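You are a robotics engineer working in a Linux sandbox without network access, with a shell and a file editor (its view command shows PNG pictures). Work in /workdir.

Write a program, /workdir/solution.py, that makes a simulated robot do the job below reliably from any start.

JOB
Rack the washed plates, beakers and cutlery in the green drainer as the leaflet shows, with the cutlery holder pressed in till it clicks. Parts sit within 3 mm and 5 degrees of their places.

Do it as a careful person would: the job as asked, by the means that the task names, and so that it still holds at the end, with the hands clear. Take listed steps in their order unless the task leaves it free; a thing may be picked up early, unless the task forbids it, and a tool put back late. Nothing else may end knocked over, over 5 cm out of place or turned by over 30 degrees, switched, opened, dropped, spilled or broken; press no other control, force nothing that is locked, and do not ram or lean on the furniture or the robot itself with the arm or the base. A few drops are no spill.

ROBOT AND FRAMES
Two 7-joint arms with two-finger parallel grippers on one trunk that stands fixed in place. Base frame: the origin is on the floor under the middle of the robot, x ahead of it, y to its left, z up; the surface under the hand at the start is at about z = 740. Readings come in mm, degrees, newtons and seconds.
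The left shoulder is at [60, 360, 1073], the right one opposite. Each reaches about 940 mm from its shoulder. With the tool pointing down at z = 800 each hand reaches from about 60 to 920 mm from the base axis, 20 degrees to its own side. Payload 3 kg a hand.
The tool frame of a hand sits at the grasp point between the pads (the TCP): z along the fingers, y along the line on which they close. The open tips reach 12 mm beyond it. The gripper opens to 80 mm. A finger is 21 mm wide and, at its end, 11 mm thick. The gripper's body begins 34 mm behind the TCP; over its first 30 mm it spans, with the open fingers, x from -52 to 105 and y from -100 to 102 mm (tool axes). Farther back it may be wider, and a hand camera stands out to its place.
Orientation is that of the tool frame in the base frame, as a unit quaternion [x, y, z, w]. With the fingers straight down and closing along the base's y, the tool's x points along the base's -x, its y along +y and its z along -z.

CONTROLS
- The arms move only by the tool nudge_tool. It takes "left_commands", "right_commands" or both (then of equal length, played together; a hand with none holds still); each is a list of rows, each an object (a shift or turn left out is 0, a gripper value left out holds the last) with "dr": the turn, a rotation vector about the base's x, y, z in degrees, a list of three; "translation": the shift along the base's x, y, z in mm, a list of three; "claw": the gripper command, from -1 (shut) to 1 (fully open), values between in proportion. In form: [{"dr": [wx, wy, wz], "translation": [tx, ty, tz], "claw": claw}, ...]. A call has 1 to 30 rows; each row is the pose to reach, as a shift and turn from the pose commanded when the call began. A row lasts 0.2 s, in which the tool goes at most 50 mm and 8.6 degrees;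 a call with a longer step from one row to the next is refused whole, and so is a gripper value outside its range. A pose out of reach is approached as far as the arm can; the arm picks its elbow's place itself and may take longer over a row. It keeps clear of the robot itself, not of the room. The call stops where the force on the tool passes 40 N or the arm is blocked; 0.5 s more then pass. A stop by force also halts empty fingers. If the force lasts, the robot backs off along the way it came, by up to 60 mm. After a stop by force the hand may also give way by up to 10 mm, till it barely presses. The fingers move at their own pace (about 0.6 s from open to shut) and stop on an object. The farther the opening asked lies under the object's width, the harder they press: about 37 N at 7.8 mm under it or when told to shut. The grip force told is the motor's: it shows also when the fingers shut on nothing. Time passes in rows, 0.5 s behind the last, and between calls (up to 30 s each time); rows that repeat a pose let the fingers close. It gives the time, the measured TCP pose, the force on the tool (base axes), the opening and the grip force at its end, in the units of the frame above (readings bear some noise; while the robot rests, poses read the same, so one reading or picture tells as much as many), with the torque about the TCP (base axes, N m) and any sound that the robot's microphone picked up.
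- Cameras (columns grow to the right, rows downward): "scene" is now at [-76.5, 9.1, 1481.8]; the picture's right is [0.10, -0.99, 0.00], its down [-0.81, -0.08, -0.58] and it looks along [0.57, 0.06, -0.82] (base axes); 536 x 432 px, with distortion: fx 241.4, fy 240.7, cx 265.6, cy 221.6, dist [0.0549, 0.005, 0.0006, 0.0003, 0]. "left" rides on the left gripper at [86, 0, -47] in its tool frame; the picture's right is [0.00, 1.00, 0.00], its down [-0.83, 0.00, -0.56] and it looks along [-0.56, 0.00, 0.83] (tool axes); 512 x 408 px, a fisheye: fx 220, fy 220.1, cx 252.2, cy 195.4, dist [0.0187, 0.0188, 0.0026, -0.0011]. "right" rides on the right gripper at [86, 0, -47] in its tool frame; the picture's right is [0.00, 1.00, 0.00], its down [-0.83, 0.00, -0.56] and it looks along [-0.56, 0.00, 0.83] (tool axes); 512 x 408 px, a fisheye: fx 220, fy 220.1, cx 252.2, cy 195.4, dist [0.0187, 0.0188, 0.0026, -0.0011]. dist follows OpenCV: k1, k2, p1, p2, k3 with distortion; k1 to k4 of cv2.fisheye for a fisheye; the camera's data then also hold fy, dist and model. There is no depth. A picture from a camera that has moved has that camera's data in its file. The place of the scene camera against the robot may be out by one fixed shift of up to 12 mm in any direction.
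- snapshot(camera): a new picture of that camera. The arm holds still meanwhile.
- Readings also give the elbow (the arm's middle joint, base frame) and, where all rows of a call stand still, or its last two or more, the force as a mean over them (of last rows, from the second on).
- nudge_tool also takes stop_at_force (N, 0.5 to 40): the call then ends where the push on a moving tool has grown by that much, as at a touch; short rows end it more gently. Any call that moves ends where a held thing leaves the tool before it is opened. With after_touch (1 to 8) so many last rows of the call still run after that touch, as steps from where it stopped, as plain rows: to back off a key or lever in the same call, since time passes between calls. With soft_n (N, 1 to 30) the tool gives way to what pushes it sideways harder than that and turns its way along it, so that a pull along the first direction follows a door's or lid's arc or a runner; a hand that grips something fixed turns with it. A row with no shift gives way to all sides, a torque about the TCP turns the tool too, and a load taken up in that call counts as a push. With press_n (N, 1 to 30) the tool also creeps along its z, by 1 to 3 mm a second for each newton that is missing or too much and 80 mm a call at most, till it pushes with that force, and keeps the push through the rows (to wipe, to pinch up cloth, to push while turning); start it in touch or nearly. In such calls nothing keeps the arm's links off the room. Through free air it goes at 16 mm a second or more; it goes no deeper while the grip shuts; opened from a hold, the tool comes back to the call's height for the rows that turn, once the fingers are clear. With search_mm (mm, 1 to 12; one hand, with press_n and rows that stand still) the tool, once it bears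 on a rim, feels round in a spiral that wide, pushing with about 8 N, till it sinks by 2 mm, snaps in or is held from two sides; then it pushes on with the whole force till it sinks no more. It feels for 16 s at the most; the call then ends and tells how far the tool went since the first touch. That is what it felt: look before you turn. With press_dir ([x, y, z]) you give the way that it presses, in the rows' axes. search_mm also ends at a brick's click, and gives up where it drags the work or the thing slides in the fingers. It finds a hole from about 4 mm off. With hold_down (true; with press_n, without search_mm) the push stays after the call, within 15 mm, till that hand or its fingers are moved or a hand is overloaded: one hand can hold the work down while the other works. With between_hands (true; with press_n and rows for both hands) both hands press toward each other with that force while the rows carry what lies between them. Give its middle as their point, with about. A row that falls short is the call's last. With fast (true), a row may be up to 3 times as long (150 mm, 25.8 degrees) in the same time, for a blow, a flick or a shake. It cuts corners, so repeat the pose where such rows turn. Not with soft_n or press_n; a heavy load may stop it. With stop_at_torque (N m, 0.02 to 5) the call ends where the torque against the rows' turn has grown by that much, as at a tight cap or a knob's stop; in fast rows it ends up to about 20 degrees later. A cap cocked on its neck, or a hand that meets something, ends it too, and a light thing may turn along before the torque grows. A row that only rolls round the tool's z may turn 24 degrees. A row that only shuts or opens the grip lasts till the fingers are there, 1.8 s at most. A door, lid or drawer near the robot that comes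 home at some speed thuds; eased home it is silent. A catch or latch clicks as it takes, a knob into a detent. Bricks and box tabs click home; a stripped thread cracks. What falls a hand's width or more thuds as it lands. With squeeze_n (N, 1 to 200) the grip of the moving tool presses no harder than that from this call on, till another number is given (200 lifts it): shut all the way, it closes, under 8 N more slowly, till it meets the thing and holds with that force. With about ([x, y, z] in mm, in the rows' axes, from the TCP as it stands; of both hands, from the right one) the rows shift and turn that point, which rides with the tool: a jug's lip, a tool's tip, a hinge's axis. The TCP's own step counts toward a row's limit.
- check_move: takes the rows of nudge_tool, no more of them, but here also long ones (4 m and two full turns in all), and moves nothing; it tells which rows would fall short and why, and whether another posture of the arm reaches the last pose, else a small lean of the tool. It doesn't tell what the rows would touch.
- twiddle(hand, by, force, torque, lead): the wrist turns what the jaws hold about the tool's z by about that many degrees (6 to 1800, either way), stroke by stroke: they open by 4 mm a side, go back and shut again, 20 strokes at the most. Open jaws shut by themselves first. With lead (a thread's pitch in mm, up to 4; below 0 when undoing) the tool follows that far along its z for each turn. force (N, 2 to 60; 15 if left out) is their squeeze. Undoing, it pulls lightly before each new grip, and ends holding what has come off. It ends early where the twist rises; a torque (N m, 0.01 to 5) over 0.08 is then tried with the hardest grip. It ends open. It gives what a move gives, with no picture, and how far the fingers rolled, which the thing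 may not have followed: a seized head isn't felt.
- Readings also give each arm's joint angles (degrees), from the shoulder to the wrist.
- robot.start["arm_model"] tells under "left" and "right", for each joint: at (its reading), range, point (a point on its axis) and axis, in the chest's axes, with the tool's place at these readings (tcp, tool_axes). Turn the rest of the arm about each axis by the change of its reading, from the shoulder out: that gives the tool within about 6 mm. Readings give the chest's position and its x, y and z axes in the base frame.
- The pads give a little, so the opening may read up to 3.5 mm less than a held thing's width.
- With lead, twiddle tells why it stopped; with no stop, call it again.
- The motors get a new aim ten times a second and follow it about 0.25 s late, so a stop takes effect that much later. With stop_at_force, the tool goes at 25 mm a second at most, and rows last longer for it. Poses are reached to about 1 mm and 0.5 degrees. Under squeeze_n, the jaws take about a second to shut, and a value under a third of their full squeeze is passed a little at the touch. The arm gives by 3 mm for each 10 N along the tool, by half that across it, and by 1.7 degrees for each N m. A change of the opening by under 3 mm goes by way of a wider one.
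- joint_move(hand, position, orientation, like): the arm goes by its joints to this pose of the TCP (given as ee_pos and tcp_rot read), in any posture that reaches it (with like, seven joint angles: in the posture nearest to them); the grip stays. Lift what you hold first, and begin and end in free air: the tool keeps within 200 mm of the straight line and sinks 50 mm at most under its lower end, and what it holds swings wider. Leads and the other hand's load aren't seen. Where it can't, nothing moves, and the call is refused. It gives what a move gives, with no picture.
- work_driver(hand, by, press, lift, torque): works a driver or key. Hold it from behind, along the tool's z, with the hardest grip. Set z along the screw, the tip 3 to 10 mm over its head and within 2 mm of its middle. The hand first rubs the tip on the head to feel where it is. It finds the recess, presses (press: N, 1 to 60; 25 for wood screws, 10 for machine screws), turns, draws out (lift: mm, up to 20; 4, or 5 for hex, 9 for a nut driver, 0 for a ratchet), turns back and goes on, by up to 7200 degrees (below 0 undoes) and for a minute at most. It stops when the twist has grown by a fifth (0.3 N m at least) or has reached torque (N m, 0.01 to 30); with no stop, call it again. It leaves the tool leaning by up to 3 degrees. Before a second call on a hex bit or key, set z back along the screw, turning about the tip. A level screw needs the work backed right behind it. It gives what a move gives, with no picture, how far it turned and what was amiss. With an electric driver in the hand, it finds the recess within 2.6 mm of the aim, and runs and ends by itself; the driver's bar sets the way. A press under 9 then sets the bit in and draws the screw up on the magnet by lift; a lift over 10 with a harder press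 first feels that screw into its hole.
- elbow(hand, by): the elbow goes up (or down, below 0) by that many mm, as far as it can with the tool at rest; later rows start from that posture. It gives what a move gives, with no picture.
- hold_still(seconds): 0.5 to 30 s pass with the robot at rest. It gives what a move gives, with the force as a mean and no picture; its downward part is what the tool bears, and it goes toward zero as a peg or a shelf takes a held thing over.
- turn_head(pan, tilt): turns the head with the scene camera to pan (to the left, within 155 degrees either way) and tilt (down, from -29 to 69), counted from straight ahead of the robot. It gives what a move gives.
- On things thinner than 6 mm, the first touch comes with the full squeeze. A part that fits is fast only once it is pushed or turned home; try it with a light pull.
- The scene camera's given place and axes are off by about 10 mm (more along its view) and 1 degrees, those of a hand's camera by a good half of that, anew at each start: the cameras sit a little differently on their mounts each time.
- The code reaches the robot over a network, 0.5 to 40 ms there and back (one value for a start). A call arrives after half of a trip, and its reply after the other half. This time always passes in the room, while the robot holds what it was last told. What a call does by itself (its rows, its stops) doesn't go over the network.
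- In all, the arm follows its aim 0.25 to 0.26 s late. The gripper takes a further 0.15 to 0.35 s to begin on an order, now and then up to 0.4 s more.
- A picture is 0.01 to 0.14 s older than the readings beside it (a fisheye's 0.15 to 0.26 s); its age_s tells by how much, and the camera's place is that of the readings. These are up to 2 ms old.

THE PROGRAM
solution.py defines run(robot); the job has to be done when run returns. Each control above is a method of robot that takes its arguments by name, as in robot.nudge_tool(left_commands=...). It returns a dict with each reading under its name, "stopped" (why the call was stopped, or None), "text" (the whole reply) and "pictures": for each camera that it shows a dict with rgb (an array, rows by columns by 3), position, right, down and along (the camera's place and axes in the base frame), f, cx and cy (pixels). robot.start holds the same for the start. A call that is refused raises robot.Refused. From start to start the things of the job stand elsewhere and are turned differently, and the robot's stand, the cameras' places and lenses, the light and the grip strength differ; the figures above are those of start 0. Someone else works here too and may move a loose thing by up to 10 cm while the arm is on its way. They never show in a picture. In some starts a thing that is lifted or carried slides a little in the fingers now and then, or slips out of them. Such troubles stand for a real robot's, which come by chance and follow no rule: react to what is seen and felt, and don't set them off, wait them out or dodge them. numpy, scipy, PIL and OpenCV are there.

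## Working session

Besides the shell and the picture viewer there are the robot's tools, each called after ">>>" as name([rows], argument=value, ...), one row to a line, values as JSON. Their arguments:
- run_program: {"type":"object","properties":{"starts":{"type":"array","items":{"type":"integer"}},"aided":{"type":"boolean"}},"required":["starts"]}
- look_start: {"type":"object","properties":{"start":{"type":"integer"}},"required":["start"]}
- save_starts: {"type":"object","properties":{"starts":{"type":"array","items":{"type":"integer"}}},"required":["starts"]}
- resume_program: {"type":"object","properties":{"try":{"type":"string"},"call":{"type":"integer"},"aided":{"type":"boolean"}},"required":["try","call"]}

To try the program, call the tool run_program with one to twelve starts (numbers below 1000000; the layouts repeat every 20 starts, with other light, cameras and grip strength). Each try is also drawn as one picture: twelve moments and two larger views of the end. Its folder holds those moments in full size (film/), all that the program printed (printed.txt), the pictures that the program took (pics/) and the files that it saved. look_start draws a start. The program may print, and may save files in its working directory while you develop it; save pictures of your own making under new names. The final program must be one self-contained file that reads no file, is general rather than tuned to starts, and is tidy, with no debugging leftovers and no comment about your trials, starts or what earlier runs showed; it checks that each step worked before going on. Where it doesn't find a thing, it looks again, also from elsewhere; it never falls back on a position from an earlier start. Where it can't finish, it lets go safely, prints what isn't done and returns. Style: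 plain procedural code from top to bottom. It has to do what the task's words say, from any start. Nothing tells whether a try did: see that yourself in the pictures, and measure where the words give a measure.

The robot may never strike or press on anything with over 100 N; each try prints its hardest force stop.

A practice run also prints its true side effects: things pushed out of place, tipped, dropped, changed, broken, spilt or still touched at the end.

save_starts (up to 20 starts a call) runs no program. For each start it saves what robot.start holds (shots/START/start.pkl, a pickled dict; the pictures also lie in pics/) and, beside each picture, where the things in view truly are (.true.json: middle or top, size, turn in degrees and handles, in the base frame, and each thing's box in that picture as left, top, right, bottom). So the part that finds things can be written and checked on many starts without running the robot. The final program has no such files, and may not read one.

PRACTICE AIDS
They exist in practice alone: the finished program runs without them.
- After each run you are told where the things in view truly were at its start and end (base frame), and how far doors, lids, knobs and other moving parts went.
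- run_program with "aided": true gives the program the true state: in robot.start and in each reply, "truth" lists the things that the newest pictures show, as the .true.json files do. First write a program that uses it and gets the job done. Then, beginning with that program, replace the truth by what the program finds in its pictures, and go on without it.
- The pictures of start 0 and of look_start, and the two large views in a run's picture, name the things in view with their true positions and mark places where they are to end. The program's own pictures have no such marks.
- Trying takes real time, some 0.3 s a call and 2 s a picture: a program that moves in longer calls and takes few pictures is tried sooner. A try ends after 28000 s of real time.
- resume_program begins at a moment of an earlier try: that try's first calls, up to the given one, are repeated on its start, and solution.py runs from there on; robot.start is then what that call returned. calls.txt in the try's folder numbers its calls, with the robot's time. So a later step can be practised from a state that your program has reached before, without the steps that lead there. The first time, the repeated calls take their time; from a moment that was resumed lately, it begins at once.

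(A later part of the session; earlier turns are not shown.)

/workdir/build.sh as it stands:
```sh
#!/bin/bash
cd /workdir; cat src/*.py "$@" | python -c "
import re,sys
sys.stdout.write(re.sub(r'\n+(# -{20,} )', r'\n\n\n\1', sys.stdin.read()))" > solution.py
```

>>> run_program(starts=[245,246,247,251,253,256,257,258,255,240,248,259], aided=false)

```text
start 245: the program ran to its end; ended at 915 s after 584 calls; force stops 0; side effects: none; picture: runs/038_start245/film.png
truly, at the start (base frame, mm): small plate middle [345.0, 206.0, 763.0], turned -14.0 degrees; small plate middle [587.0, 368.0, 763.0], turned -172.0 degrees; small plate middle [545.0, 195.0, 763.0], turned -90.0 degrees; small plate middle [327.0, 409.0, 763.0], turned 94.0 degrees; beaker middle [675.0, -88.0, 775.0], turned 99.0 degrees; beaker middle [508.0, -321.0, 791.0], turned 102.0 degrees; beaker middle [681.0, -388.0, 781.0], turned 23.0 degrees; rice spoon middle [440.0, -355.0, 755.0], turned 27.0 degrees; rice spoon middle [383.0, -355.0, 755.0], turned 27.0 degrees; small ladle middle [320.0, -373.0, 761.0], turned 100.0 degrees; cutlery holder middle [520.0, -471.0, 788.0], turned -13.0 degrees; dish drainer middle [455.0, -75.0, 794.0], turned -90.0 degrees; long draining board middle [455.0, -10.0, 754.0], turned -90.0 degrees; drainer leaflet middle [813.0, 59.0, 873.0], turned -92.0 degrees
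truly, at the end (base frame, mm): small plate middle [455.0, -7.0, 845.0], turned -179.0 degrees; small plate middle [455.0, 27.0, 845.0], turned -175.0 degrees; small plate middle [455.0, 61.0, 844.0], turned -3.0 degrees; small plate middle [455.0, -41.0, 846.0], turned 167.0 degrees; beaker middle [381.0, -124.0, 811.0], turned 161.0 degrees; beaker middle [456.0, -126.0, 811.0], turned 143.0 degrees; beaker middle [528.0, -124.0, 811.0], turned 100.0 degrees; rice spoon middle [408.0, -223.0, 850.0], turned -103.0 degrees; rice spoon middle [498.0, -223.0, 850.0], turned -91.0 degrees; small ladle middle [454.0, -233.0, 866.0], turned -95.0 degrees; cutlery holder middle [456.0, -207.0, 808.0], turned -90.0 degrees; steaming rack middle [372.0, 984.0, 791.0], turned -90.0 degrees
yellow beaker: it is no longer where it was
orange beaker: it slipped out of the fingers
far spoon: it slipped out of the fingers
ladle: it has slid in the fingers
Everything is racked.

start 246: the program ran to its end; ended at 787 s after 533 calls; force stops 0; side effects: none; picture: runs/038_start246/film.png
truly, at the start (base frame, mm): small plate middle [365.0, 345.0, 763.0], turned -90.0 degrees; small plate middle [599.0, 573.0, 763.0], turned 9.0 degrees; small plate middle [545.0, 345.0, 763.0], turned -90.0 degrees; small plate middle [360.0, 621.0, 763.0], turned 73.0 degrees; beaker middle [686.0, -333.0, 766.0], turned -177.0 degrees; beaker middle [443.0, -399.0, 766.0], turned 21.0 degrees; beaker middle [685.0, -141.0, 781.0], turned 144.0 degrees; rice spoon middle [440.0, -205.0, 755.0], turned 26.0 degrees; rice spoon middle [383.0, -205.0, 755.0], turned 26.0 degrees; small ladle middle [320.0, -223.0, 761.0], turned 100.0 degrees; cutlery holder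 middle [554.0, -270.0, 788.0], turned 170.0 degrees; dish drainer middle [455.0, 75.0, 794.0], turned -90.0 degrees; long draining board middle [455.0, 140.0, 754.0], turned -90.0 degrees; drainer leaflet middle [805.0, 167.0, 873.0], turned -96.0 degrees
truly, at the end (base frame, mm): small plate middle [455.0, 211.0, 845.0], turned -6.0 degrees; small plate middle [455.0, 177.0, 846.0], turned 2.0 degrees; small plate middle [455.0, 143.0, 846.0], turned -4.0 degrees; small plate middle [455.0, 109.0, 846.0], turned 42.0 degrees; beaker middle [382.0, 25.0, 811.0], turned 101.0 degrees; beaker middle [454.0, 24.0, 811.0], turned 157.0 degrees; beaker middle [528.0, 27.0, 811.0], turned -149.0 degrees; rice spoon middle [413.0, -74.0, 850.0], turned -86.0 degrees; rice spoon middle [499.0, -74.0, 850.0], turned -85.0 degrees; small ladle middle [456.0, -84.0, 866.0], turned -87.0 degrees; cutlery holder middle [455.0, -58.0, 808.0], turned 90.0 degrees
Everything is racked.

start 247: the program ran to its end; ended at 667 s after 444 calls; force stops 0; side effects: none; picture: runs/038_start247/film.png
truly, at the start (base frame, mm): small plate middle [415.0, 195.0, 763.0], turned -90.0 degrees; small plate middle [665.0, 439.0, 763.0], turned -70.0 degrees; small plate middle [595.0, 195.0, 763.0], turned -90.0 degrees; small plate middle [409.0, 404.0, 763.0], turned 93.0 degrees; beaker middle [668.0, -537.0, 781.0], turned -105.0 degrees; beaker middle [728.0, -395.0, 781.0], turned 27.0 degrees; beaker middle [570.0, -464.0, 791.0], turned -17.0 degrees; rice spoon middle [490.0, -355.0, 755.0], turned 26.0 degrees; rice spoon middle [433.0, -355.0, 755.0], turned 26.0 degrees; small ladle middle [370.0, -373.0, 761.0], turned 100.0 degrees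; cutlery holder middle [454.0, -529.0, 778.0], turned -82.0 degrees; dish drainer middle [505.0, -75.0, 794.0], turned -90.0 degrees; long draining board middle [505.0, -10.0, 754.0], turned -90.0 degrees; drainer leaflet middle [827.0, 91.0, 873.0], turned -88.0 degrees
truly, at the end (base frame, mm): small plate middle [505.0, -7.0, 844.0], turned -3.0 degrees; small plate middle [505.0, 26.0, 844.0], turned -1.0 degrees; small plate middle [505.0, 61.0, 844.0], turned -3.0 degrees; small plate middle [505.0, -41.0, 846.0], turned 171.0 degrees; beaker middle [432.0, -125.0, 811.0], turned -78.0 degrees; beaker middle [505.0, -126.0, 811.0], turned 88.0 degrees; beaker middle [579.0, -124.0, 811.0], turned 75.0 degrees; rice spoon middle [461.0, -223.0, 850.0], turned -93.0 degrees; rice spoon middle [549.0, -224.0, 850.0], turned -85.0 degrees; small ladle middle [505.0, -233.0, 866.0], turned -89.0 degrees; cutlery holder middle [505.0, -207.0, 808.0], turned -90.0 degrees; steaming rack middle [422.0, 984.0, 791.0], turned -90.0 degrees
Everything is racked.

start 251: the program ran to its end; ended at 654 s after 435 calls; force stops 0; side effects: none; picture: runs/038_start251/film.png
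truly, at the start (base frame, mm): small plate middle [383.0, 304.0, 763.0], turned -95.0 degrees; small plate middle [590.0, 512.0, 763.0], turned -178.0 degrees; small plate middle [647.0, 319.0, 763.0], turned 177.0 degrees; small plate middle [379.0, 531.0, 763.0], turned 48.0 degrees; beaker middle [729.0, -379.0, 781.0], turned 69.0 degrees; beaker middle [597.0, -418.0, 787.0], turned 130.0 degrees; beaker middle [515.0, -415.0, 787.0], turned -95.0 degrees; rice spoon middle [490.0, -255.0, 755.0], turned 26.0 degrees; rice spoon middle [433.0, -255.0, 755.0], turned 26.0 degrees; small ladle middle [370.0, -273.0, 761.0], turned 100.0 degrees; cutlery holder middle [701.0, -223.0, 786.0], turned 129.0 degrees; drainer leaflet middle [854.0, 118.0, 873.0], turned -86.0 degrees; dish drainer middle [505.0, 25.0, 794.0], turned -90.0 degrees; long draining board middle [505.0, 90.0, 754.0], turned -90.0 degrees
truly, at the end (base frame, mm): small plate middle [505.0, 93.0, 844.0], turned -19.0 degrees; small plate middle [505.0, 127.0, 844.0], turned -179.0 degrees; small plate middle [505.0, 161.0, 845.0], turned -177.0 degrees; small plate middle [505.0, 59.0, 844.0], turned 18.0 degrees; beaker middle [432.0, -24.0, 811.0], turned 90.0 degrees; beaker middle [505.0, -26.0, 811.0], turned 168.0 degrees; beaker middle [578.0, -24.0, 811.0], turned 116.0 degrees; rice spoon middle [459.0, -124.0, 850.0], turned -98.0 degrees; rice spoon middle [549.0, -124.0, 850.0], turned -84.0 degrees; small ladle middle [504.0, -134.0, 866.0], turned -91.0 degrees; cutlery holder middle [504.0, -108.0, 808.0], turned 90.0 degrees
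Everything is racked.

start 253: the program ran to its end; ended at 954 s after 629 calls; force stops 0; side effects: none; picture: runs/038_start253/film.png
truly, at the start (base frame, mm): small plate middle [415.0, 345.0, 763.0], turned -90.0 degrees; small plate middle [641.0, 571.0, 763.0], turned -109.0 degrees; small plate middle [595.0, 345.0, 763.0], turned -90.0 degrees; small plate middle [401.0, 607.0, 763.0], turned 150.0 degrees; beaker middle [675.0, -220.0, 791.0], turned -142.0 degrees; beaker middle [572.0, -240.0, 791.0], turned 1.0 degrees; beaker middle [675.0, -68.0, 791.0], turned -113.0 degrees; rice spoon middle [490.0, -205.0, 755.0], turned 27.0 degrees; rice spoon middle [433.0, -205.0, 755.0], turned 27.0 degrees; small ladle middle [370.0, -223.0, 761.0], turned 101.0 degrees; cutlery holder middle [454.0, -417.0, 757.0], turned 69.0 degrees; dish drainer middle [505.0, 75.0, 794.0], turned -90.0 degrees; long draining board middle [505.0, 140.0, 754.0], turned -90.0 degrees; drainer leaflet middle [843.0, 152.0, 873.0], turned -85.0 degrees
truly, at the end (base frame, mm): small plate middle [505.0, 143.0, 845.0], turned -6.0 degrees; small plate middle [505.0, 177.0, 844.0], turned -6.0 degrees; small plate middle [505.0, 211.0, 846.0], turned -140.0 degrees; small plate middle [505.0, 109.0, 844.0], turned 179.0 degrees; beaker middle [432.0, 25.0, 811.0], turned -133.0 degrees; beaker middle [505.0, 24.0, 811.0], turned 31.0 degrees; beaker middle [578.0, 26.0, 811.0], turned -52.0 degrees; rice spoon middle [459.0, -74.0, 851.0], turned -92.0 degrees; rice spoon middle [548.0, -75.0, 851.0], turned -89.0 degrees; small ladle middle [504.0, -85.0, 866.0], turned -93.0 degrees; cutlery holder middle [505.0, -58.0, 808.0], turned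 -90.0 degrees
cutlery holder: it slipped out of the fingers
cutlery holder: it is no longer where it was
ladle: it is no longer where it was
ladle: it has slid in the fingers
ladle: it slipped out of the fingers
ladle: it is no longer where it was
Everything is racked.

start 256: the program ran to its end; ended at 717 s after 474 calls; force stops 0; side effects: none; picture: runs/038_start256/film.png
truly, at the start (base frame, mm): small plate middle [415.0, 195.0, 763.0], turned -90.0 degrees; small plate middle [674.0, 389.0, 763.0], turned -5.0 degrees; small plate middle [595.0, 195.0, 763.0], turned -90.0 degrees; small plate middle [460.0, 434.0, 763.0], turned 131.0 degrees; beaker middle [715.0, -443.0, 781.0], turned -95.0 degrees; beaker middle [545.0, -532.0, 781.0], turned -118.0 degrees; beaker middle [738.0, -284.0, 781.0], turned 84.0 degrees; rice spoon middle [490.0, -355.0, 755.0], turned 27.0 degrees; rice spoon middle [433.0, -355.0, 755.0], turned 27.0 degrees; small ladle middle [370.0, -373.0, 761.0], turned 101.0 degrees; cutlery holder middle [606.0, -370.0, 788.0], turned 108.0 degrees; drainer leaflet middle [847.0, 57.0, 873.0], turned -96.0 degrees; dish drainer middle [505.0, -75.0, 794.0], turned -90.0 degrees; long draining board middle [505.0, -10.0, 754.0], turned -90.0 degrees
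truly, at the end (base frame, mm): small plate middle [505.0, -7.0, 846.0], turned -11.0 degrees; small plate middle [505.0, 27.0, 846.0], turned 2.0 degrees; small plate middle [505.0, 61.0, 844.0], turned -3.0 degrees; small plate middle [505.0, -41.0, 844.0], turned 179.0 degrees; beaker middle [432.0, -125.0, 811.0], turned -63.0 degrees; beaker middle [506.0, -125.0, 811.0], turned -48.0 degrees; beaker middle [578.0, -123.0, 811.0], turned 161.0 degrees; rice spoon middle [460.0, -224.0, 850.0], turned -97.0 degrees; rice spoon middle [550.0, -224.0, 850.0], turned -81.0 degrees; small ladle middle [506.0, -233.0, 866.0], turned -88.0 degrees; cutlery holder middle [505.0, -207.0, 808.0], turned 90.0 degrees; steaming rack middle [422.0, 984.0, 791.0], turned -90.0 degrees
near spoon: it has slid in the fingers
Everything is racked.

start 257: the program ran to its end; ended at 887 s after 576 calls; force stops 0; side effects: none; picture: runs/038_start257/film.png
truly, at the start (base frame, mm): small plate middle [403.0, 283.0, 763.0], turned -179.0 degrees; small plate middle [595.0, 475.0, 763.0], turned -90.0 degrees; small plate middle [595.0, 295.0, 763.0], turned -90.0 degrees; small plate middle [399.0, 510.0, 763.0], turned 25.0 degrees; beaker middle [705.0, -37.0, 787.0], turned -134.0 degrees; beaker middle [641.0, -386.0, 791.0], turned 22.0 degrees; beaker middle [733.0, -154.0, 766.0], turned -91.0 degrees; rice spoon middle [490.0, -255.0, 755.0], turned 26.0 degrees; rice spoon middle [433.0, -255.0, 755.0], turned 26.0 degrees; small ladle middle [370.0, -273.0, 761.0], turned 100.0 degrees; cutlery holder middle [484.0, -465.0, 757.0], turned 68.0 degrees; dish drainer middle [505.0, 25.0, 794.0], turned -90.0 degrees; long draining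 board middle [505.0, 90.0, 754.0], turned -90.0 degrees; drainer leaflet middle [866.0, 95.0, 873.0], turned -93.0 degrees
truly, at the end (base frame, mm): small plate middle [505.0, 93.0, 844.0], turned -174.0 degrees; small plate middle [505.0, 127.0, 844.0], turned 179.0 degrees; small plate middle [505.0, 161.0, 844.0], turned -1.0 degrees; small plate middle [505.0, 59.0, 844.0], turned 6.0 degrees; beaker middle [432.0, -25.0, 811.0], turned -80.0 degrees; beaker middle [506.0, -26.0, 811.0], turned 78.0 degrees; beaker middle [578.0, -25.0, 811.0], turned 19.0 degrees; rice spoon middle [461.0, -123.0, 850.0], turned -94.0 degrees; rice spoon middle [549.0, -123.0, 850.0], turned -87.0 degrees; small ladle middle [506.0, -132.0, 866.0], turned -90.0 degrees; cutlery holder middle [505.0, -107.0, 808.0], turned 89.0 degrees
blue plate: it is no longer where it was
yellow beaker: there is no way to take it
Everything is racked.

start 258: the program ran to its end; ended at 713 s after 467 calls; force stops 0; side effects: none; picture: runs/038_start258/film.png
truly, at the start (base frame, mm): small plate middle [365.0, 345.0, 763.0], turned -90.0 degrees; small plate middle [545.0, 525.0, 763.0], turned -90.0 degrees; small plate middle [602.0, 353.0, 763.0], turned -91.0 degrees; small plate middle [365.0, 525.0, 763.0], turned -90.0 degrees; beaker middle [585.0, -403.0, 781.0], turned 131.0 degrees; beaker middle [686.0, -232.0, 781.0], turned 52.0 degrees; beaker middle [678.0, 58.0, 787.0], turned -106.0 degrees; rice spoon middle [440.0, -205.0, 755.0], turned 27.0 degrees; rice spoon middle [383.0, -205.0, 755.0], turned 27.0 degrees; small ladle middle [320.0, -223.0, 761.0], turned 101.0 degrees; cutlery holder middle [565.0, -288.0, 788.0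], turned -130.0 degrees; dish drainer middle [455.0, 75.0, 794.0], turned -90.0 degrees; long draining board middle [455.0, 140.0, 754.0], turned -90.0 degrees; drainer leaflet middle [793.0, 84.0, 873.0], turned -89.0 degrees
truly, at the end (base frame, mm): small plate middle [455.0, 143.0, 846.0], turned -177.0 degrees; small plate middle [455.0, 177.0, 846.0], turned 0.0 degrees; small plate middle [455.0, 211.0, 845.0], turned -6.0 degrees; small plate middle [455.0, 109.0, 846.0], turned 4.0 degrees; beaker middle [381.0, 26.0, 811.0], turned 155.0 degrees; beaker middle [455.0, 25.0, 811.0], turned 99.0 degrees; beaker middle [528.0, 26.0, 811.0], turned 47.0 degrees; rice spoon middle [412.0, -75.0, 850.0], turned -92.0 degrees; rice spoon middle [500.0, -75.0, 850.0], turned -85.0 degrees; small ladle middle [456.0, -85.0, 866.0], turned -90.0 degrees; cutlery holder middle [456.0, -58.0, 808.0], turned 90.0 degrees
Everything is racked.

start 255: the program ran to its end; ended at 960 s after 584 calls; force stops 0; side effects: none; picture: runs/038_start255/film.png
truly, at the start (base frame, mm): small plate middle [333.0, 307.0, 763.0], turned 157.0 degrees; small plate middle [615.0, 506.0, 763.0], turned -146.0 degrees; small plate middle [545.0, 295.0, 763.0], turned -90.0 degrees; small plate middle [352.0, 544.0, 763.0], turned 11.0 degrees; beaker middle [673.0, -288.0, 781.0], turned -46.0 degrees; beaker middle [454.0, -422.0, 786.0], turned 100.0 degrees; beaker middle [540.0, -448.0, 781.0], turned -155.0 degrees; rice spoon middle [440.0, -255.0, 755.0], turned 26.0 degrees; rice spoon middle [383.0, -255.0, 755.0], turned 26.0 degrees; small ladle middle [320.0, -273.0, 761.0], turned 100.0 degrees; cutlery holder middle [657.0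, -416.0, 778.0], turned 1.0 degrees; drainer leaflet middle [763.0, 107.0, 873.0], turned -93.0 degrees; dish drainer middle [455.0, 25.0, 794.0], turned -90.0 degrees; long draining board middle [455.0, 90.0, 754.0], turned -90.0 degrees
truly, at the end (base frame, mm): small plate middle [455.0, 93.0, 844.0], turned -177.0 degrees; small plate middle [455.0, 127.0, 845.0], turned -174.0 degrees; small plate middle [455.0, 161.0, 845.0], turned -179.0 degrees; small plate middle [455.0, 59.0, 845.0], turned 3.0 degrees; beaker middle [383.0, -25.0, 811.0], turned -44.0 degrees; beaker middle [455.0, -26.0, 811.0], turned 108.0 degrees; beaker middle [527.0, -25.0, 811.0], turned -55.0 degrees; rice spoon middle [499.0, -123.0, 850.0], turned -83.0 degrees; rice spoon middle [411.0, -123.0, 850.0], turned -94.0 degrees; small ladle middle [455.0, -132.0, 866.0], turned -90.0 degrees; cutlery holder middle [455.0, -107.0, 808.0], turned -90.0 degrees
far spoon: it slipped out of the fingers
far spoon: it is no longer where it was
far spoon: it is no longer where it was
near spoon: it was not found
near spoon: there is no way to take it
Everything is racked.

start 240: the program ran to its end; ended at 735 s after 507 calls; force stops 0; side effects: none; picture: runs/038_start240/film.png
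truly, at the start (base frame, mm): small plate middle [315.0, 295.0, 763.0], turned -90.0 degrees; small plate middle [561.0, 502.0, 763.0], turned 109.0 degrees; small plate middle [495.0, 295.0, 763.0], turned -90.0 degrees; small plate middle [322.0, 549.0, 763.0], turned -2.0 degrees; beaker middle [358.0, -415.0, 787.0], turned 136.0 degrees; beaker middle [615.0, -359.0, 781.0], turned 126.0 degrees; beaker middle [581.0, -156.0, 791.0], turned 21.0 degrees; rice spoon middle [390.0, -255.0, 755.0], turned 27.0 degrees; rice spoon middle [333.0, -255.0, 755.0], turned 27.0 degrees; small ladle middle [270.0, -273.0, 761.0], turned 101.0 degrees; cutlery holder middle [465.0, -240.0, 788.0], turned -179.0 degrees; drainer leaflet middle [761.0, 165.0, 873.0], turned -86.0 degrees; dish drainer middle [405.0, 25.0, 794.0], turned -90.0 degrees; long draining board middle [405.0, 90.0, 754.0], turned -90.0 degrees
truly, at the end (base frame, mm): small plate middle [405.0, 93.0, 845.0], turned -1.0 degrees; small plate middle [405.0, 127.0, 846.0], turned 178.0 degrees; small plate middle [405.0, 161.0, 846.0], turned -4.0 degrees; small plate middle [405.0, 59.0, 846.0], turned 2.0 degrees; beaker middle [333.0, -25.0, 811.0], turned -88.0 degrees; beaker middle [405.0, -25.0, 811.0], turned -159.0 degrees; beaker middle [478.0, -23.0, 811.0], turned 86.0 degrees; rice spoon middle [362.0, -125.0, 852.0], turned -90.0 degrees; rice spoon middle [449.0, -125.0, 852.0], turned -87.0 degrees; small ladle middle [405.0, -135.0, 866.0], turned -90.0 degrees; cutlery holder middle [405.0, -108.0, 808.0], turned 90.0 degrees
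Everything is racked.

start 248: the program ran to its end; ended at 799 s after 525 calls; force stops 0; side effects: none; picture: runs/038_start248/film.png
truly, at the start (base frame, mm): small plate middle [315.0, 395.0, 763.0], turned -90.0 degrees; small plate middle [511.0, 660.0, 763.0], turned 104.0 degrees; small plate middle [536.0, 429.0, 763.0], turned 94.0 degrees; small plate middle [315.0, 575.0, 763.0], turned -90.0 degrees; beaker middle [512.0, -117.0, 791.0], turned 82.0 degrees; beaker middle [618.0, -115.0, 781.0], turned 4.0 degrees; beaker middle [444.0, -276.0, 791.0], turned 89.0 degrees; rice spoon middle [390.0, -155.0, 755.0], turned 26.0 degrees; rice spoon middle [333.0, -155.0, 755.0], turned 26.0 degrees; small ladle middle [270.0, -173.0, 761.0], turned 100.0 degrees; cutlery holder middle [587.0, -344.0, 778.0], turned 86.0 degrees; drainer leaflet middle [748.0, 198.0, 873.0], turned -85.0 degrees; dish drainer middle [405.0, 125.0, 794.0], turned -90.0 degrees; long draining board middle [405.0, 190.0, 754.0], turned -90.0 degrees
truly, at the end (base frame, mm): small plate middle [405.0, 193.0, 846.0], turned -1.0 degrees; small plate middle [405.0, 227.0, 845.0], turned 173.0 degrees; small plate middle [405.0, 261.0, 844.0], turned 177.0 degrees; small plate middle [405.0, 159.0, 846.0], turned 5.0 degrees; beaker middle [333.0, 76.0, 811.0], turned 76.0 degrees; beaker middle [405.0, 74.0, 811.0], turned 29.0 degrees; beaker middle [477.0, 77.0, 811.0], turned 156.0 degrees; rice spoon middle [359.0, -24.0, 852.0], turned -91.0 degrees; rice spoon middle [448.0, -26.0, 852.0], turned -92.0 degrees; small ladle middle [404.0, -35.0, 866.0], turned -94.0 degrees; cutlery holder middle [406.0, -8.0, 808.0], turned -90.0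 degrees
far spoon: it slipped out of the fingers
far spoon: it is no longer where it was
Everything is racked.

start 259: the program ran to its end; ended at 1135 s after 729 calls; force stops 1, the hardest at 62 N; side effects: none; picture: runs/038_start259/film.png
truly, at the start (base frame, mm): small plate middle [270.0, 330.0, 763.0], turned -148.0 degrees; small plate middle [537.0, 562.0, 763.0], turned 114.0 degrees; small plate middle [523.0, 305.0, 763.0], turned -82.0 degrees; small plate middle [281.0, 539.0, 763.0], turned -95.0 degrees; beaker middle [465.0, -437.0, 781.0], turned -61.0 degrees; beaker middle [641.0, -342.0, 765.0], turned 120.0 degrees; beaker middle [583.0, 78.0, 791.0], turned -90.0 degrees; rice spoon middle [390.0, -255.0, 755.0], turned 26.0 degrees; rice spoon middle [333.0, -255.0, 755.0], turned 26.0 degrees; small ladle middle [270.0, -273.0, 761.0], turned 101.0 degrees; cutlery holder middle [461.0, -305.0, 788.0], turned 4.0 degrees; drainer leaflet middle [749.0, 27.0, 873.0], turned -87.0 degrees; dish drainer middle [405.0, 25.0, 794.0], turned -90.0 degrees; long draining board middle [405.0, 90.0, 754.0], turned -90.0 degrees
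truly, at the end (base frame, mm): small plate middle [406.0, 93.0, 844.0], turned -6.0 degrees; small plate middle [406.0, 127.0, 846.0], turned 172.0 degrees; small plate middle [406.0, 161.0, 844.0], turned -1.0 degrees; small plate middle [406.0, 59.0, 846.0], turned -5.0 degrees; beaker middle [332.0, -23.0, 811.0], turned -36.0 degrees; beaker middle [405.0, -24.0, 811.0], turned -170.0 degrees; beaker middle [477.0, -24.0, 811.0], turned 73.0 degrees; rice spoon middle [358.0, -123.0, 851.0], turned -91.0 degrees; rice spoon middle [448.0, -124.0, 851.0], turned -91.0 degrees; small ladle middle [402.0, -133.0, 866.0], turned -96.0 degrees; cutlery holder middle [405.0, -108.0, 808.0], turned -90.0 degrees
second lime plate: stopped in row 2 (left hand): the arm was blocked (arm near the robot's body); the commanded pose is now the measured one
second lime plate: stopped in row 2 (left hand): the arm was blocked (arm near the robot's body); the commanded pose is now the measured one
second lime plate: the left arm has no posture for that
second lime plate: it is no longer where it was
second lime plate: stopped (left hand): the force on the tool passed its limit at 62 N (the readings are from after the stop); the commanded pose is now the measured one
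second lime plate: the left arm cannot go on from there
pink plate: it does not go down
purple beaker: it keeps shifting in the fingers
purple beaker: it keeps shifting in the fingers
far spoon: it has slid in the fingers
Everything is racked.
```

View /workdir/runs/038_start259/film.png

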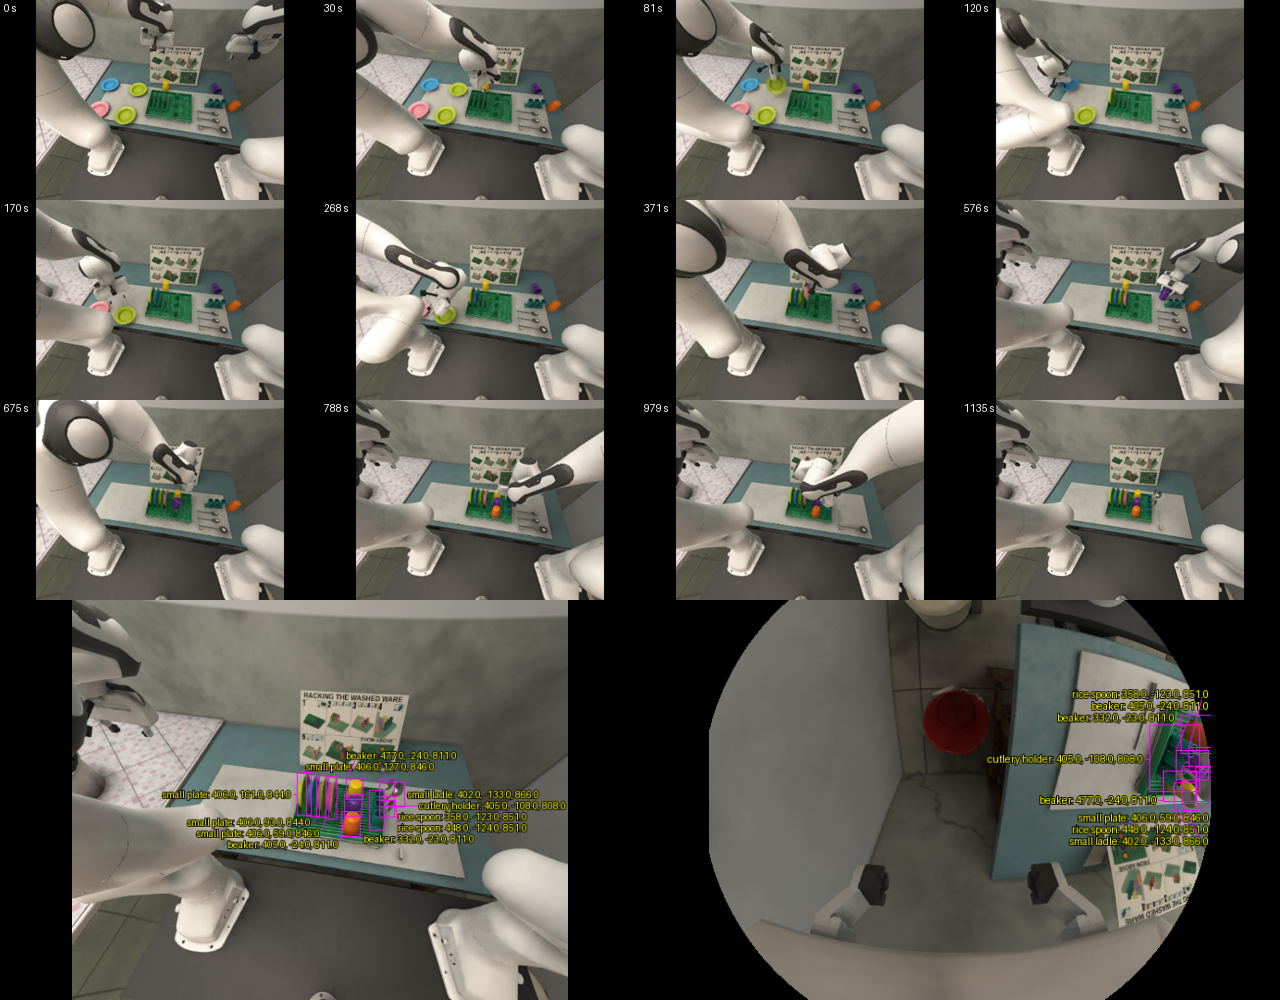

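```bash
cd /workdir; ls runs/038_start259 runs/038_start259/pics | head -40; sed -n 90,215p runs/038_start259/calls.txt | tr '\n' ';'
```

```text
runs/038_start259:
calls.txt
film
film.png
pics
printed.txt
solution.py

runs/038_start259/pics:
000_left.json
000_left.png
000_right.json
000_right.png
000_scene.json
000_scene.png
006_scene.json
006_scene.png
010_right.json
010_right.png
014_right.json
014_right.png
017_right.json
017_right.png
021_right.json
021_right.png
030_left.json
030_left.png
033_left.json
033_left.png
037_left.json
037_left.png
045_right.json
045_right.png
052_left.json
052_left.png
059_left.json
059_left.png
073_left.json
073_left.png
084_left.json
90 138.3 s nudge_tool;91 139.8 s nudge_tool;92 140.9 s nudge_tool;93 143.1 s nudge_tool;94 145.1 s joint_move;95 146.1 s nudge_tool;96 147.6 s nudge_tool;97 147.6 s snapshot;98 149.2 s joint_move;99 150.1 s nudge_tool;100 150.2 s snapshot;101 152.3 s nudge_tool;102 156.8 s joint_move;103 157.8 s joint_move;104 158.7 s joint_move;105 160.0 s nudge_tool;106 161.4 s nudge_tool;107 162.2 s nudge_tool;108 163.3 s nudge_tool;109 165.4 s nudge_tool;110 168.1 s joint_move;111 169.0 s nudge_tool;112 170.3 s nudge_tool;113 170.3 s snapshot;114 172.1 s nudge_tool;115 174.9 s joint_move;116 175.9 s joint_move;117 176.8 s joint_move;118 178.1 s nudge_tool;119 179.5 s nudge_tool;120 180.5 s nudge_tool;121 181.4 s nudge_tool;122 182.2 s nudge_tool;123 183.3 s nudge_tool;124 185.4 s nudge_tool;125 187.8 s joint_move;126 188.7 s nudge_tool;127 189.8 s nudge_tool;128 189.9 s snapshot;129 191.6 s nudge_tool;130 195.8 s nudge_tool;131 197.9 s nudge_tool;132 199.3 s joint_move;133 200.2 s nudge_tool;134 201.3 s nudge_tool;135 201.4 s snapshot;136 203.2 s nudge_tool;137 207.1 s joint_move;138 209.9 s nudge_tool;139 210.0 s check_move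;140 210.0 s snapshot;141 211.0 s nudge_tool;142 213.1 s nudge_tool;143 216.9 s joint_move;144 217.8 s nudge_tool;145 218.9 s nudge_tool;146 218.9 s snapshot;147 221.0 s nudge_tool;148 227.3 s joint_move;149 228.6 s joint_move;150 229.8 s joint_move;151 231.2 s nudge_tool;152 232.1 s nudge_tool;153 233.1 s nudge_tool;154 234.1 s nudge_tool;155 235.0 s nudge_tool;156 236.6 s nudge_tool;157 237.8 s joint_move;158 239.2 s nudge_tool;159 240.5 s nudge_tool;160 242.8 s nudge_tool;161 245.4 s joint_move;162 247.5 s nudge_tool;163 249.6 s nudge_tool;164 251.6 s joint_move;165 254.1 s joint_move;166 256.2 s joint_move;167 257.1 s nudge_tool;168 258.4 s nudge_tool;169 258.4 s snapshot;170 261.0 s nudge_tool;171 264.4 s joint_move;172 266.8 s joint_move;173 267.7 s joint_move;174 269.1 s joint_move;175 270.3 s joint_move;176 271.3 s joint_move;177 273.1 s nudge_tool;178 276.3 s nudge_tool;179 276.3 s check_move;180 277.2 s nudge_tool;181 279.4 s nudge_tool;182 281.5 s joint_move;183 282.7 s joint_move;184 285.1 s joint_move;185 287.2 s joint_move;186 288.1 s nudge_tool;187 289.3 s nudge_tool;188 289.3 s snapshot;189 291.0 s nudge_tool;190 294.0 s joint_move;191 297.1 s nudge_tool;192 297.1 s check_move;193 297.1 s snapshot;194 299.2 s nudge_tool;195 300.1 s nudge_tool;196 302.1 s nudge_tool;197 303.6 s nudge_tool;198 304.5 s nudge_tool;199 305.6 s nudge_tool;200 307.3 s nudge_tool;201 310.3 s nudge_tool;202 311.7 s joint_move;203 313.9 s joint_move;204 316.2 s joint_move;205 317.6 s nudge_tool;206 317.6 s check_move;207 317.6 s snapshot;208 320.0 s nudge_tool;209 320.9 s nudge_tool;210 324.9 s nudge_tool;211 326.9 s nudge_tool;212 327.8 s nudge_tool;213 329.9 s nudge_tool;214 332.0 s joint_move;215 332.9 s nudge_tool;
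```

```bash
cd /workdir; for r in runs/03[4-7]_start{179,199,239,219,170,190,230}; do [ -f $r/dev.txt ] && { echo "### $r"; awk '/^== purple/{exit} {print}' $r/dev.txt | grep -v "hand: shift" | cut -c1-170; }; done
```

```text
### runs/034_start179
drainer [405.1  24.8 751.9] -0.11 [array([1.6, 3.6, 4.1]), array([ 3.1,  6.1, -3.3])] leaflet [653.9  20.5]
== first lime plate call 37 t 49
   grasp left at [522.8 305.1 764.3] tilt 0/-15 q [  3.  30.  -1. 125.   9.  34. -69.] cost 0 comfort 149 0.4s
== blue plate call 72 t 102
   grasp left at [536.5 561.7 763.5] tilt 1/34 q [-30.  34.   1. 118.  12.  36. -54.] cost 0 comfort 149 0.3s
== second lime plate call 104 t 151
   grasp left at [270.  330.8 763.3] tilt 3/118 q [  21.   10.   -8.  169.   34.   11. -111.] cost 0 comfort 25 0.4s
== pink plate call 137 t 200
   grasp left at [281.1 538.6 763.4] tilt 1/94 q [-39.  15.  -0. 157.   6.  19. -90.] cost 0 comfort 92 0.3s
### runs/035_start199
drainer [405.   24.9 750.4] 0.34 [array([ 3.7, -0.3, -2.5]), array([ 1.3, -1.7, -9.2])] leaflet [653.5  22.6]
== first lime plate call 37 t 49
   grasp left at [522.7 304.9 762.2] tilt 1/73 q [  2.  31.   0. 125.   9.  33. -69.] cost 0 comfort 149 0.6s
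== blue plate call 69 t 102
   grasp left at [537.1 561.4 761.6] tilt 1/157 q [-29.  37.   2. 114.   5.  38. -72.] cost 0 comfort 146 0.2s
== second lime plate call 99 t 149
   grasp left at [269.1 330.  762.1] tilt 1/53 q [  1.  14. -11. 169. -62.  -4. -39.] cost 25 comfort 27 0.5s
   xx refused 105 left [ 55. -29. -56. 161.   2. 101. -46.] [ 117.   30. -113.  157.   25.  117.  -86.] False
   xx refused 105 left [ 55. -29. -56. 161.   2. 101. -46.] [ 86.   1. -85. 159.  13. 109. -66.] False
   xx refused 105 left [ 55. -29. -56. 161.   2. 101. -46.] [ 70. -14. -71. 160.   8. 105. -56.] False
   xx refused 106 left [ 63. -11. -63. 160.   9. 106. -59.] [ 86.   1. -85. 159.  13. 109. -66.] False
   xx refused 107 left [ 63.   0. -62. 159.  14. 109. -66.] [ 117.   30. -113.  157.   25.  117.  -86.] False
   xx refused 107 left [ 63.   0. -62. 159.  14. 109. -66.] [ 90.  15. -87. 158.  19. 113. -76.] False
   >> 108 nudge_tool row 1 (left hand): the arm was blocked (arm near the robot's body)
second lime plate: stopped in row 1 (left hand): the arm was blocked (arm near the robot's body); the commanded pose is now the measured one
== second lime plate call 110 t 164
   grasp left at [270.  329.6 761.6] tilt 2/-124 q [ 20.  10. -10. 170.  53.   9. -93.] cost 0 comfort 19 0.5s
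   xx refused 116 left [ 26. -30. -40. 166.  -3.  75. -11.] [ 45. -25. -62. 161.   1. 100. -14.] False
   xx refused 117 left [ 33. -27. -49. 164.  -0.  88. -14.] [ 45. -25. -62. 161.   1. 100. -14.] False
   xx refused 118 left [ 37. -25. -53. 162.   1.  94. -15.] [ 45. -25. -62. 161.   1. 100. -14.] False
   xx refused 119 left [ 38. -21. -55. 161.   3. 100. -18.] [ 80.   8. -91. 161.  18.  99. -41.] False
   xx refused 119 left [ 38. -21. -55. 161.   3. 100. -18.] [ 59.  -6. -73. 161.  11. 100. -29.] False
   xx refused 119 left [ 38. -21. -55. 161.   3. 100. -18.] [ 49. -14. -64. 161.   7. 100. -24.] False
   xx refused 120 left [ 35.  -9. -49. 161.  10. 101. -28.] [ 59.  -6. -73. 161.  11. 100. -29.] False
   xx refused 121 left [ 36.  -3. -49. 161.  12. 100. -32.] [ 80.   8. -91. 161.  18.  99. -41.] False
   xx refused 121 left [ 36.  -3. -49. 161.  12. 100. -32.] [ 58.   3. -70. 161.  15. 100. -36.] False
   xx refused 122 left [ 36.   2. -49. 161.  14. 100. -36.] [ 80.   8. -91. 161.  18.  99. -41.] False
== pink plate call 154 t 230
   grasp left at [280.6 538.4 762.5] tilt 1/123 q [-39.  15.   0. 157.   4.  18. -93.] cost 0 comfort 90 0.3s
### runs/037_start239
drainer [404.7  24.6 750.9] 0.08 [array([ 4.2,  4.3, -5.7]), array([-4.1, -6.1, 10.4])] leaflet [653.4  21.2]
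== first lime plate call 37 t 48
   grasp left at [522.4 304.6 763.1] tilt 1/-47 q [ -1.  30.   3. 126.   7.  33. -63.] cost 0 comfort 146 0.9s
== blue plate call 71 t 102
   grasp left at [536.7 561.6 762.3] tilt 1/142 q [-31.  34.   2. 119.  11.  34. -54.] cost 0 comfort 146 0.4s
== second lime plate call 100 t 148
   grasp left at [269.9 329.3 761.8] tilt 3/-107 q [ 22.  10. -13. 170.  46.   9. -90.] cost 0 comfort 18 0.4s
   xx refused 106 left [ 41. -27. -42. 163.  -3.  81. -22.] [ 55. -25. -61. 160.   1. 103. -21.] False
   xx refused 107 left [ 45. -24. -48. 162.   0.  92. -23.] [ 55. -25. -61. 160.   1. 103. -21.] False
   xx refused 108 left [ 47. -23. -51. 161.   2.  97. -24.] [ 55. -25. -61. 160.   1. 103. -21.] False
   xx refused 109 left [ 48. -21. -54. 160.   3. 103. -25.] [ 89.   8. -91. 161.  17. 102. -47.] False
   xx refused 109 left [ 48. -21. -54. 160.   3. 103. -25.] [ 69.  -6. -72. 161.  10. 102. -36.] False
   xx refused 109 left [ 48. -21. -54. 160.   3. 103. -25.] [ 59. -14. -63. 161.   6. 103. -30.] False
   xx refused 110 left [ 50. -10. -54. 160.   8. 103. -34.] [ 69.  -6. -72. 161.  10. 102. -36.] False
   xx refused 111 left [ 52.  -3. -55. 160.  12. 103. -38.] [ 89.   8. -91. 161.  17. 102. -47.] False
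   xx refused 111 left [ 52.  -3. -55. 160.  12. 103. -38.] [ 71.   3. -73. 161.  14. 102. -43.] False
   xx refused 112 left [ 52.   1. -55. 161.  14. 102. -41.] [ 89.   8. -91. 161.  17. 102. -47.] False
== pink plate call 143 t 213
   grasp left at [281.1 539.3 762. ] tilt 1/95 q [-39.  15.   0. 157.   1.  18. -93.] cost 0 comfort 93 0.4s
### runs/036_start219
drainer [404.9  24.7 750.8] 0.21 [array([-1.6, -1.8,  1.3]), array([ 8.9,  1.6, -9.7])] leaflet [653.5  21.8]
== cutlery holder call 47 t 68
   grasp right at [ 461.4 -305.   787.9] tilt 0/-109 q [  6.   9.   2. 155.  -0.  16. -87.] cost 0 comfort 104 0.1s
   >> 77 nudge_tool heard: snap
== far spoon call 79 t 116
   grasp right at [ 333.3 -283.9  760.8] tilt 90/-90 q [  25.   12.  -10.  163.   95.   29. -168.] cost 0 comfort 60 0.1s
   bowl 0.73 [-0.1 -0.2] tilt 10.3/10
   bowl 0.65 [-0.1 -0.2] tilt 10.3/10
== near spoon call 114 t 169
   grasp right at [ 390.1 -284.   760.7] tilt 90/-90 q [  -8.   16.   20.  156.   81.   22. -159.] cost 0 comfort 67 0.1s
   bowl 0.75 [ 0.2 -0.1] tilt 10.4/11
   bowl 0.70 [ 0.1 -0.3] tilt 10.4/11
== ladle call 149 t 228
   grasp right at [ 270.1 -308.6  771.8] tilt 90/-90 q [ 36.   9.  -3. 167. -52.  33.  -6.] cost 55 comfort 35 0.8s
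== ladle call 180 t 282
   grasp right at [ 459.9 -317.   768. ] tilt 83/-44 q [  -3.   21.    6.  143.   25.   33. -156.] cost 0 comfort 141 0.1s
ladle: the hand met something
== ladle call 199 t 314
   grasp right at [ 460.3 -317.7  768. ] tilt 83/-45 q [  -3.   21.    6.  143.   25.   33. -156.] cost 0 comfort 141 0.1s
   bowl 0.49 [ 0.1 -0.7] tilt 10.3/10
   bowl 0.41 [ 0.2 -0.6] tilt 10.3/10
Not done: first lime plate, blue plate, second lime plate, pink plate, purple beaker, yellow beaker, orange beaker
### runs/034_start170
drainer [405.   74.8 750.6] 0.34 [array([-0.1,  1.5, -1.7]), array([-8.3, -3.3,  5.4])] leaflet [608.5 130. ]
== first lime plate call 37 t 50
   grasp left at [494.7 345.  762.8] tilt 1/-63 q [-13.  20.  10. 151.  41.   8. -18.] cost 0 comfort 108 0.4s
first lime plate: it is no longer where it was
== first lime plate call 49 t 70
   grasp left at [458.6 423.5 763.2] tilt 0/149 q [ -7.  25.  -0. 136.  -4.  28. -99.] cost 0 comfort 149 0.4s
== blue plate call 82 t 123
   grasp left at [566.5 540.1 763. ] tilt 1/27 q [-24.  38.  -0. 110.   9.  41. -63.] cost 0 comfort 149 0.3s
== second lime plate call 116 t 174
   grasp left at [271.5 347.1 762.4] tilt 3/137 q [  23.   10.  -12.  169.   36.   10. -114.] cost 0 comfort 24 0.5s
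== pink plate call 150 t 224
   grasp left at [337.6 544.7 763.5] tilt 1/82 q [-44.  18.   3. 151.  17.  21. -69.] cost 0 comfort 123 0.3s
### runs/035_start190
drainer [404.9  74.7 752.2] 0.08 [array([  3.9,   0.1, -15.7]), array([-0.9, -5.4,  8. ])] leaflet [606.1 133.8]
== first lime plate call 36 t 48
   grasp left at [494.8 344.6 764.4] tilt 0/-65 q [ -2.  25.  -1. 141.   0.  15. -39.] cost 25 comfort 128 0.5s
== blue plate call 69 t 99
   grasp left at [566.8 540.7 764.4] tilt 1/-30 q [-27.  36.   1. 114.  10.  37. -51.] cost 0 comfort 148 0.3s
== second lime plate call 105 t 152
   grasp left at [272.5 347.2 763.8] tilt 2/108 q [  18.    9.   -9.  170.   12.   10. -108.] cost 0 comfort 19 0.6s
== pink plate call 141 t 207
   grasp left at [337.9 544.6 764.5] tilt 1/-9 q [-46.  17.   5. 153.  14.  19. -60.] cost 0 comfort 114 0.3s
### runs/037_start230
drainer [404.7  74.8 750.4] -0.09 [array([-6. ,  1.4,  8.1]), array([ 2.3,  4.8, -2.3])] leaflet [608.5 128.1]
== first lime plate call 37 t 50
   grasp left at [494.4 344.6 763.1] tilt 0/44 q [ -4.  25.   0. 140.   1.  15. -45.] cost 25 comfort 129 0.8s
== blue plate call 70 t 102
   grasp left at [566.2 540.5 762.3] tilt 1/104 q [-28.  37.   3. 113.  10.  38. -57.] cost 0 comfort 145 0.4s
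== second lime plate call 99 t 149
   grasp left at [270.7 347.3 762.7] tilt 1/67 q [ -1.  14. -13. 169. -62.  -5. -42.] cost 25 comfort 26 0.3s
   >> 112 nudge_tool row 6 (left hand): the force on the tool passed its limit at 40 N 
== pink plate call 136 t 208
   grasp left at [338.8 543.7 763.1] tilt 2/28 q [-44.  17.   3. 153.  19.  19. -60.] cost 0 comfort 114 0.4s
pink plate: the fingers closed to 0 mm
== pink plate call 153 t 232
   grasp left at [320.3 489.  761.8] tilt 4/172 q [-32.  15.   4. 158.  12.  14. -93.] cost 0 comfort 85 0.3s
```

```bash
cd /workdir; cat dev/plantest.py; cat dev/mkresume.py; ls dev
```

```text
exec(open('/workdir/dev/off.py').read())
EXT=[]; NOTE=[]
def setq(h,q):
    P=links(h,q)[1]; STATE['readings'].update({h+'_joint angles':q,h+'_ee_pos':P[:3,3],h+'_tcp_rot':Rotation.from_matrix(P[:3,:3]).as_quat()})
def call(control,**a):
    if control=='joint_move':
        h=a['hand']; q=np.array(a['like'])
        for p in np.linspace(reading(h,'joint angles'),q,8): EXT.append(apply(links(h,p)[1],box_points(hand_boxes(80))))
        NOTE.append('j'); setq(h,q)
    return {'stopped':None,'text':'every row is in reach'}
def follow(hand,way,**k):
    for T in way:
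        setq(hand,posture_near(hand,reading(hand,'joint angles'),T)); e=np.linalg.norm(difference(tool_pose(hand),T))
        if e>2: NOTE.append(f'!{e:.0f}')
_across=across
def across(hand,a,b,depth=4):
    if depth==0:
        H=skyline(30); g=min(headroom(hand,q,H) for q in np.linspace(a,b,12))
        if g<10: NOTE.append(f'!G{g:.0f}')
    return _across(hand,a,b,depth)
rng=np.random.default_rng(int(sys.argv[2]) if len(sys.argv)>2 else 0)
for s in eval(sys.argv[1]):
    g=world(s); left={k:g(n) for k,n in TN.items()}; EXT.clear()
    for name,(kind,_,_) in PARTS.items():
        t=left[kind].pop(0)
        if kind in CUTLERY: T=lying_pose(kind,np.add(t['centre'],[0,-(CUTLERY[kind][0]-CUTLERY[kind][1])/2,0]),-90,len(sys.argv)>3)
        elif kind=='holder': T=shift(t['centre'])@turn(Z,t['yaw']+90 if t['tilt']<45 else rng.uniform(0,360))@turn(X,t['tilt'])
        else: T=shift(t['centre'])@turn(Z,rng.uniform(0,360) if t['tilt']!=53 else 90)@turn(X,t['tilt'])
        if kind=='holder' and t['tilt']>45: T=shift(0,0,sinkage(kind,T)[0])@T
        remember(name,T)
    out=[]
    for name,(kind,_,place) in PARTS.items():
        for k in range(4):
            t0=time.time(); NOTE.clear()
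            try:
                hand,way=choose_grasp(name); dt=time.time()-t0
                T=STATE['things'][name][1]; tool=T@way['tool']; W=way_in(hand,tool)+way_up(hand,way,T,tool); travel(hand,W); follow(hand,W)
                del STATE['things'][name]; STATE['held'][hand]=dict(way,name=name); P,racks=destination(hand); end=P@inv(way['pose'])
                W=[keep_out(hand,shift(0,0,heights_over(kind,racks)[0])@end),end,backed(end,30)]; NOTE.append('|'); travel(hand,W); follow(hand,W); STATE['held'][hand]=None
            except RuntimeError as e: out.append(f'{name}:FAIL {e}({time.time()-t0:.0f}s)'); STATE['held']=dict.fromkeys(SIDE); break
            c=min(comfort(hand,p) for p in way_in(hand,tool)); n=''.join(NOTE)
            out.append(f"{kind[0]}{hand[0].upper()}{way['cost']:.0f}/{c:.0f}/{comfort(hand,end):.0f}"+('' if racks else '>')+(f'({dt:.0f}s)' if dt>4 else '')+(n if '!' in n or len(n)>12 else ''))
            remember(name,P)
            if racks: break
        remember(name,STATE['drainer']@place)
    E=np.vstack(EXT); print(s,' '.join(out),E.min(0).round(),E.max(0).round(),flush=True)
"""python dev/mkresume.py RUN CALL [last part name] -> builds solution.py resuming from state_CALL.pkl"""
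import sys, glob, base64, zlib, pickle, subprocess
d=glob.glob(f'/workdir/runs/{sys.argv[1]}*')[0]; n=int(sys.argv[2])
st=pickle.load(open(f'{d}/state_{n}.pkl','rb'))
open('/workdir/dev/resume.py','w').write(f'''
import base64, zlib
STOP = {sys.argv[3] if len(sys.argv)>3 else None!r}
def survey():
    st = pickle.loads(zlib.decompress(base64.b64decode({base64.b64encode(zlib.compress(pickle.dumps(st)))!r})))
    rd = st.pop('readings'); rd.update(STATE['readings']); STATE.update(st); STATE['readings'] = rd; LOG.extend([None] * {n})
_rack2 = rack
def rack(name):
    if STOP in STATE['racked']: return False
    return name in STATE['racked'] or _rack2(name)
''')
subprocess.run(['/workdir/build.sh','dev/hook.py','dev/resume.py'])
print('resume', d.split('/')[-1], n, sorted(st['racked']))
b1.py
c1.py
c2.py
c3.py
c4.py
c5.py
c6.py
c7.py
calib0.py
calib1.py
calib2.py
cam.py
ctx.py
d1.py
e2.py
e3.py
e4.py
e5.py
e6.py
e7.py
e_final1.py
ed.py
ev.py
ev1.py
fin.py
hook.py
hp.py
j.py
k1.py
k2.py
kin.py
l1.py
l2.py
l3.py
l4.py
l5.py
l6.py
l7.py
last.sh
lg.py
lib0.py
lie.py
lint.py
m1.py
mkresume.py
mv.py
off.py
p2.py
plantest.py
r1.py
rf.py
rg.py
show.py
sol_020.py
sp.py
src_023
src_024
src_025
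src_030
src_034
src_037
src_038
sum.py
sv.py
t1.py
t2.py
t3.py
t4.py
t5.py
t6.py
t7.py
t8.py
t9.py
t_jm.py
t_jm2.py
t_jm3.py
tr.py
v
x0.npy
x1.npy
x1.py
x2.py
x3.py
```

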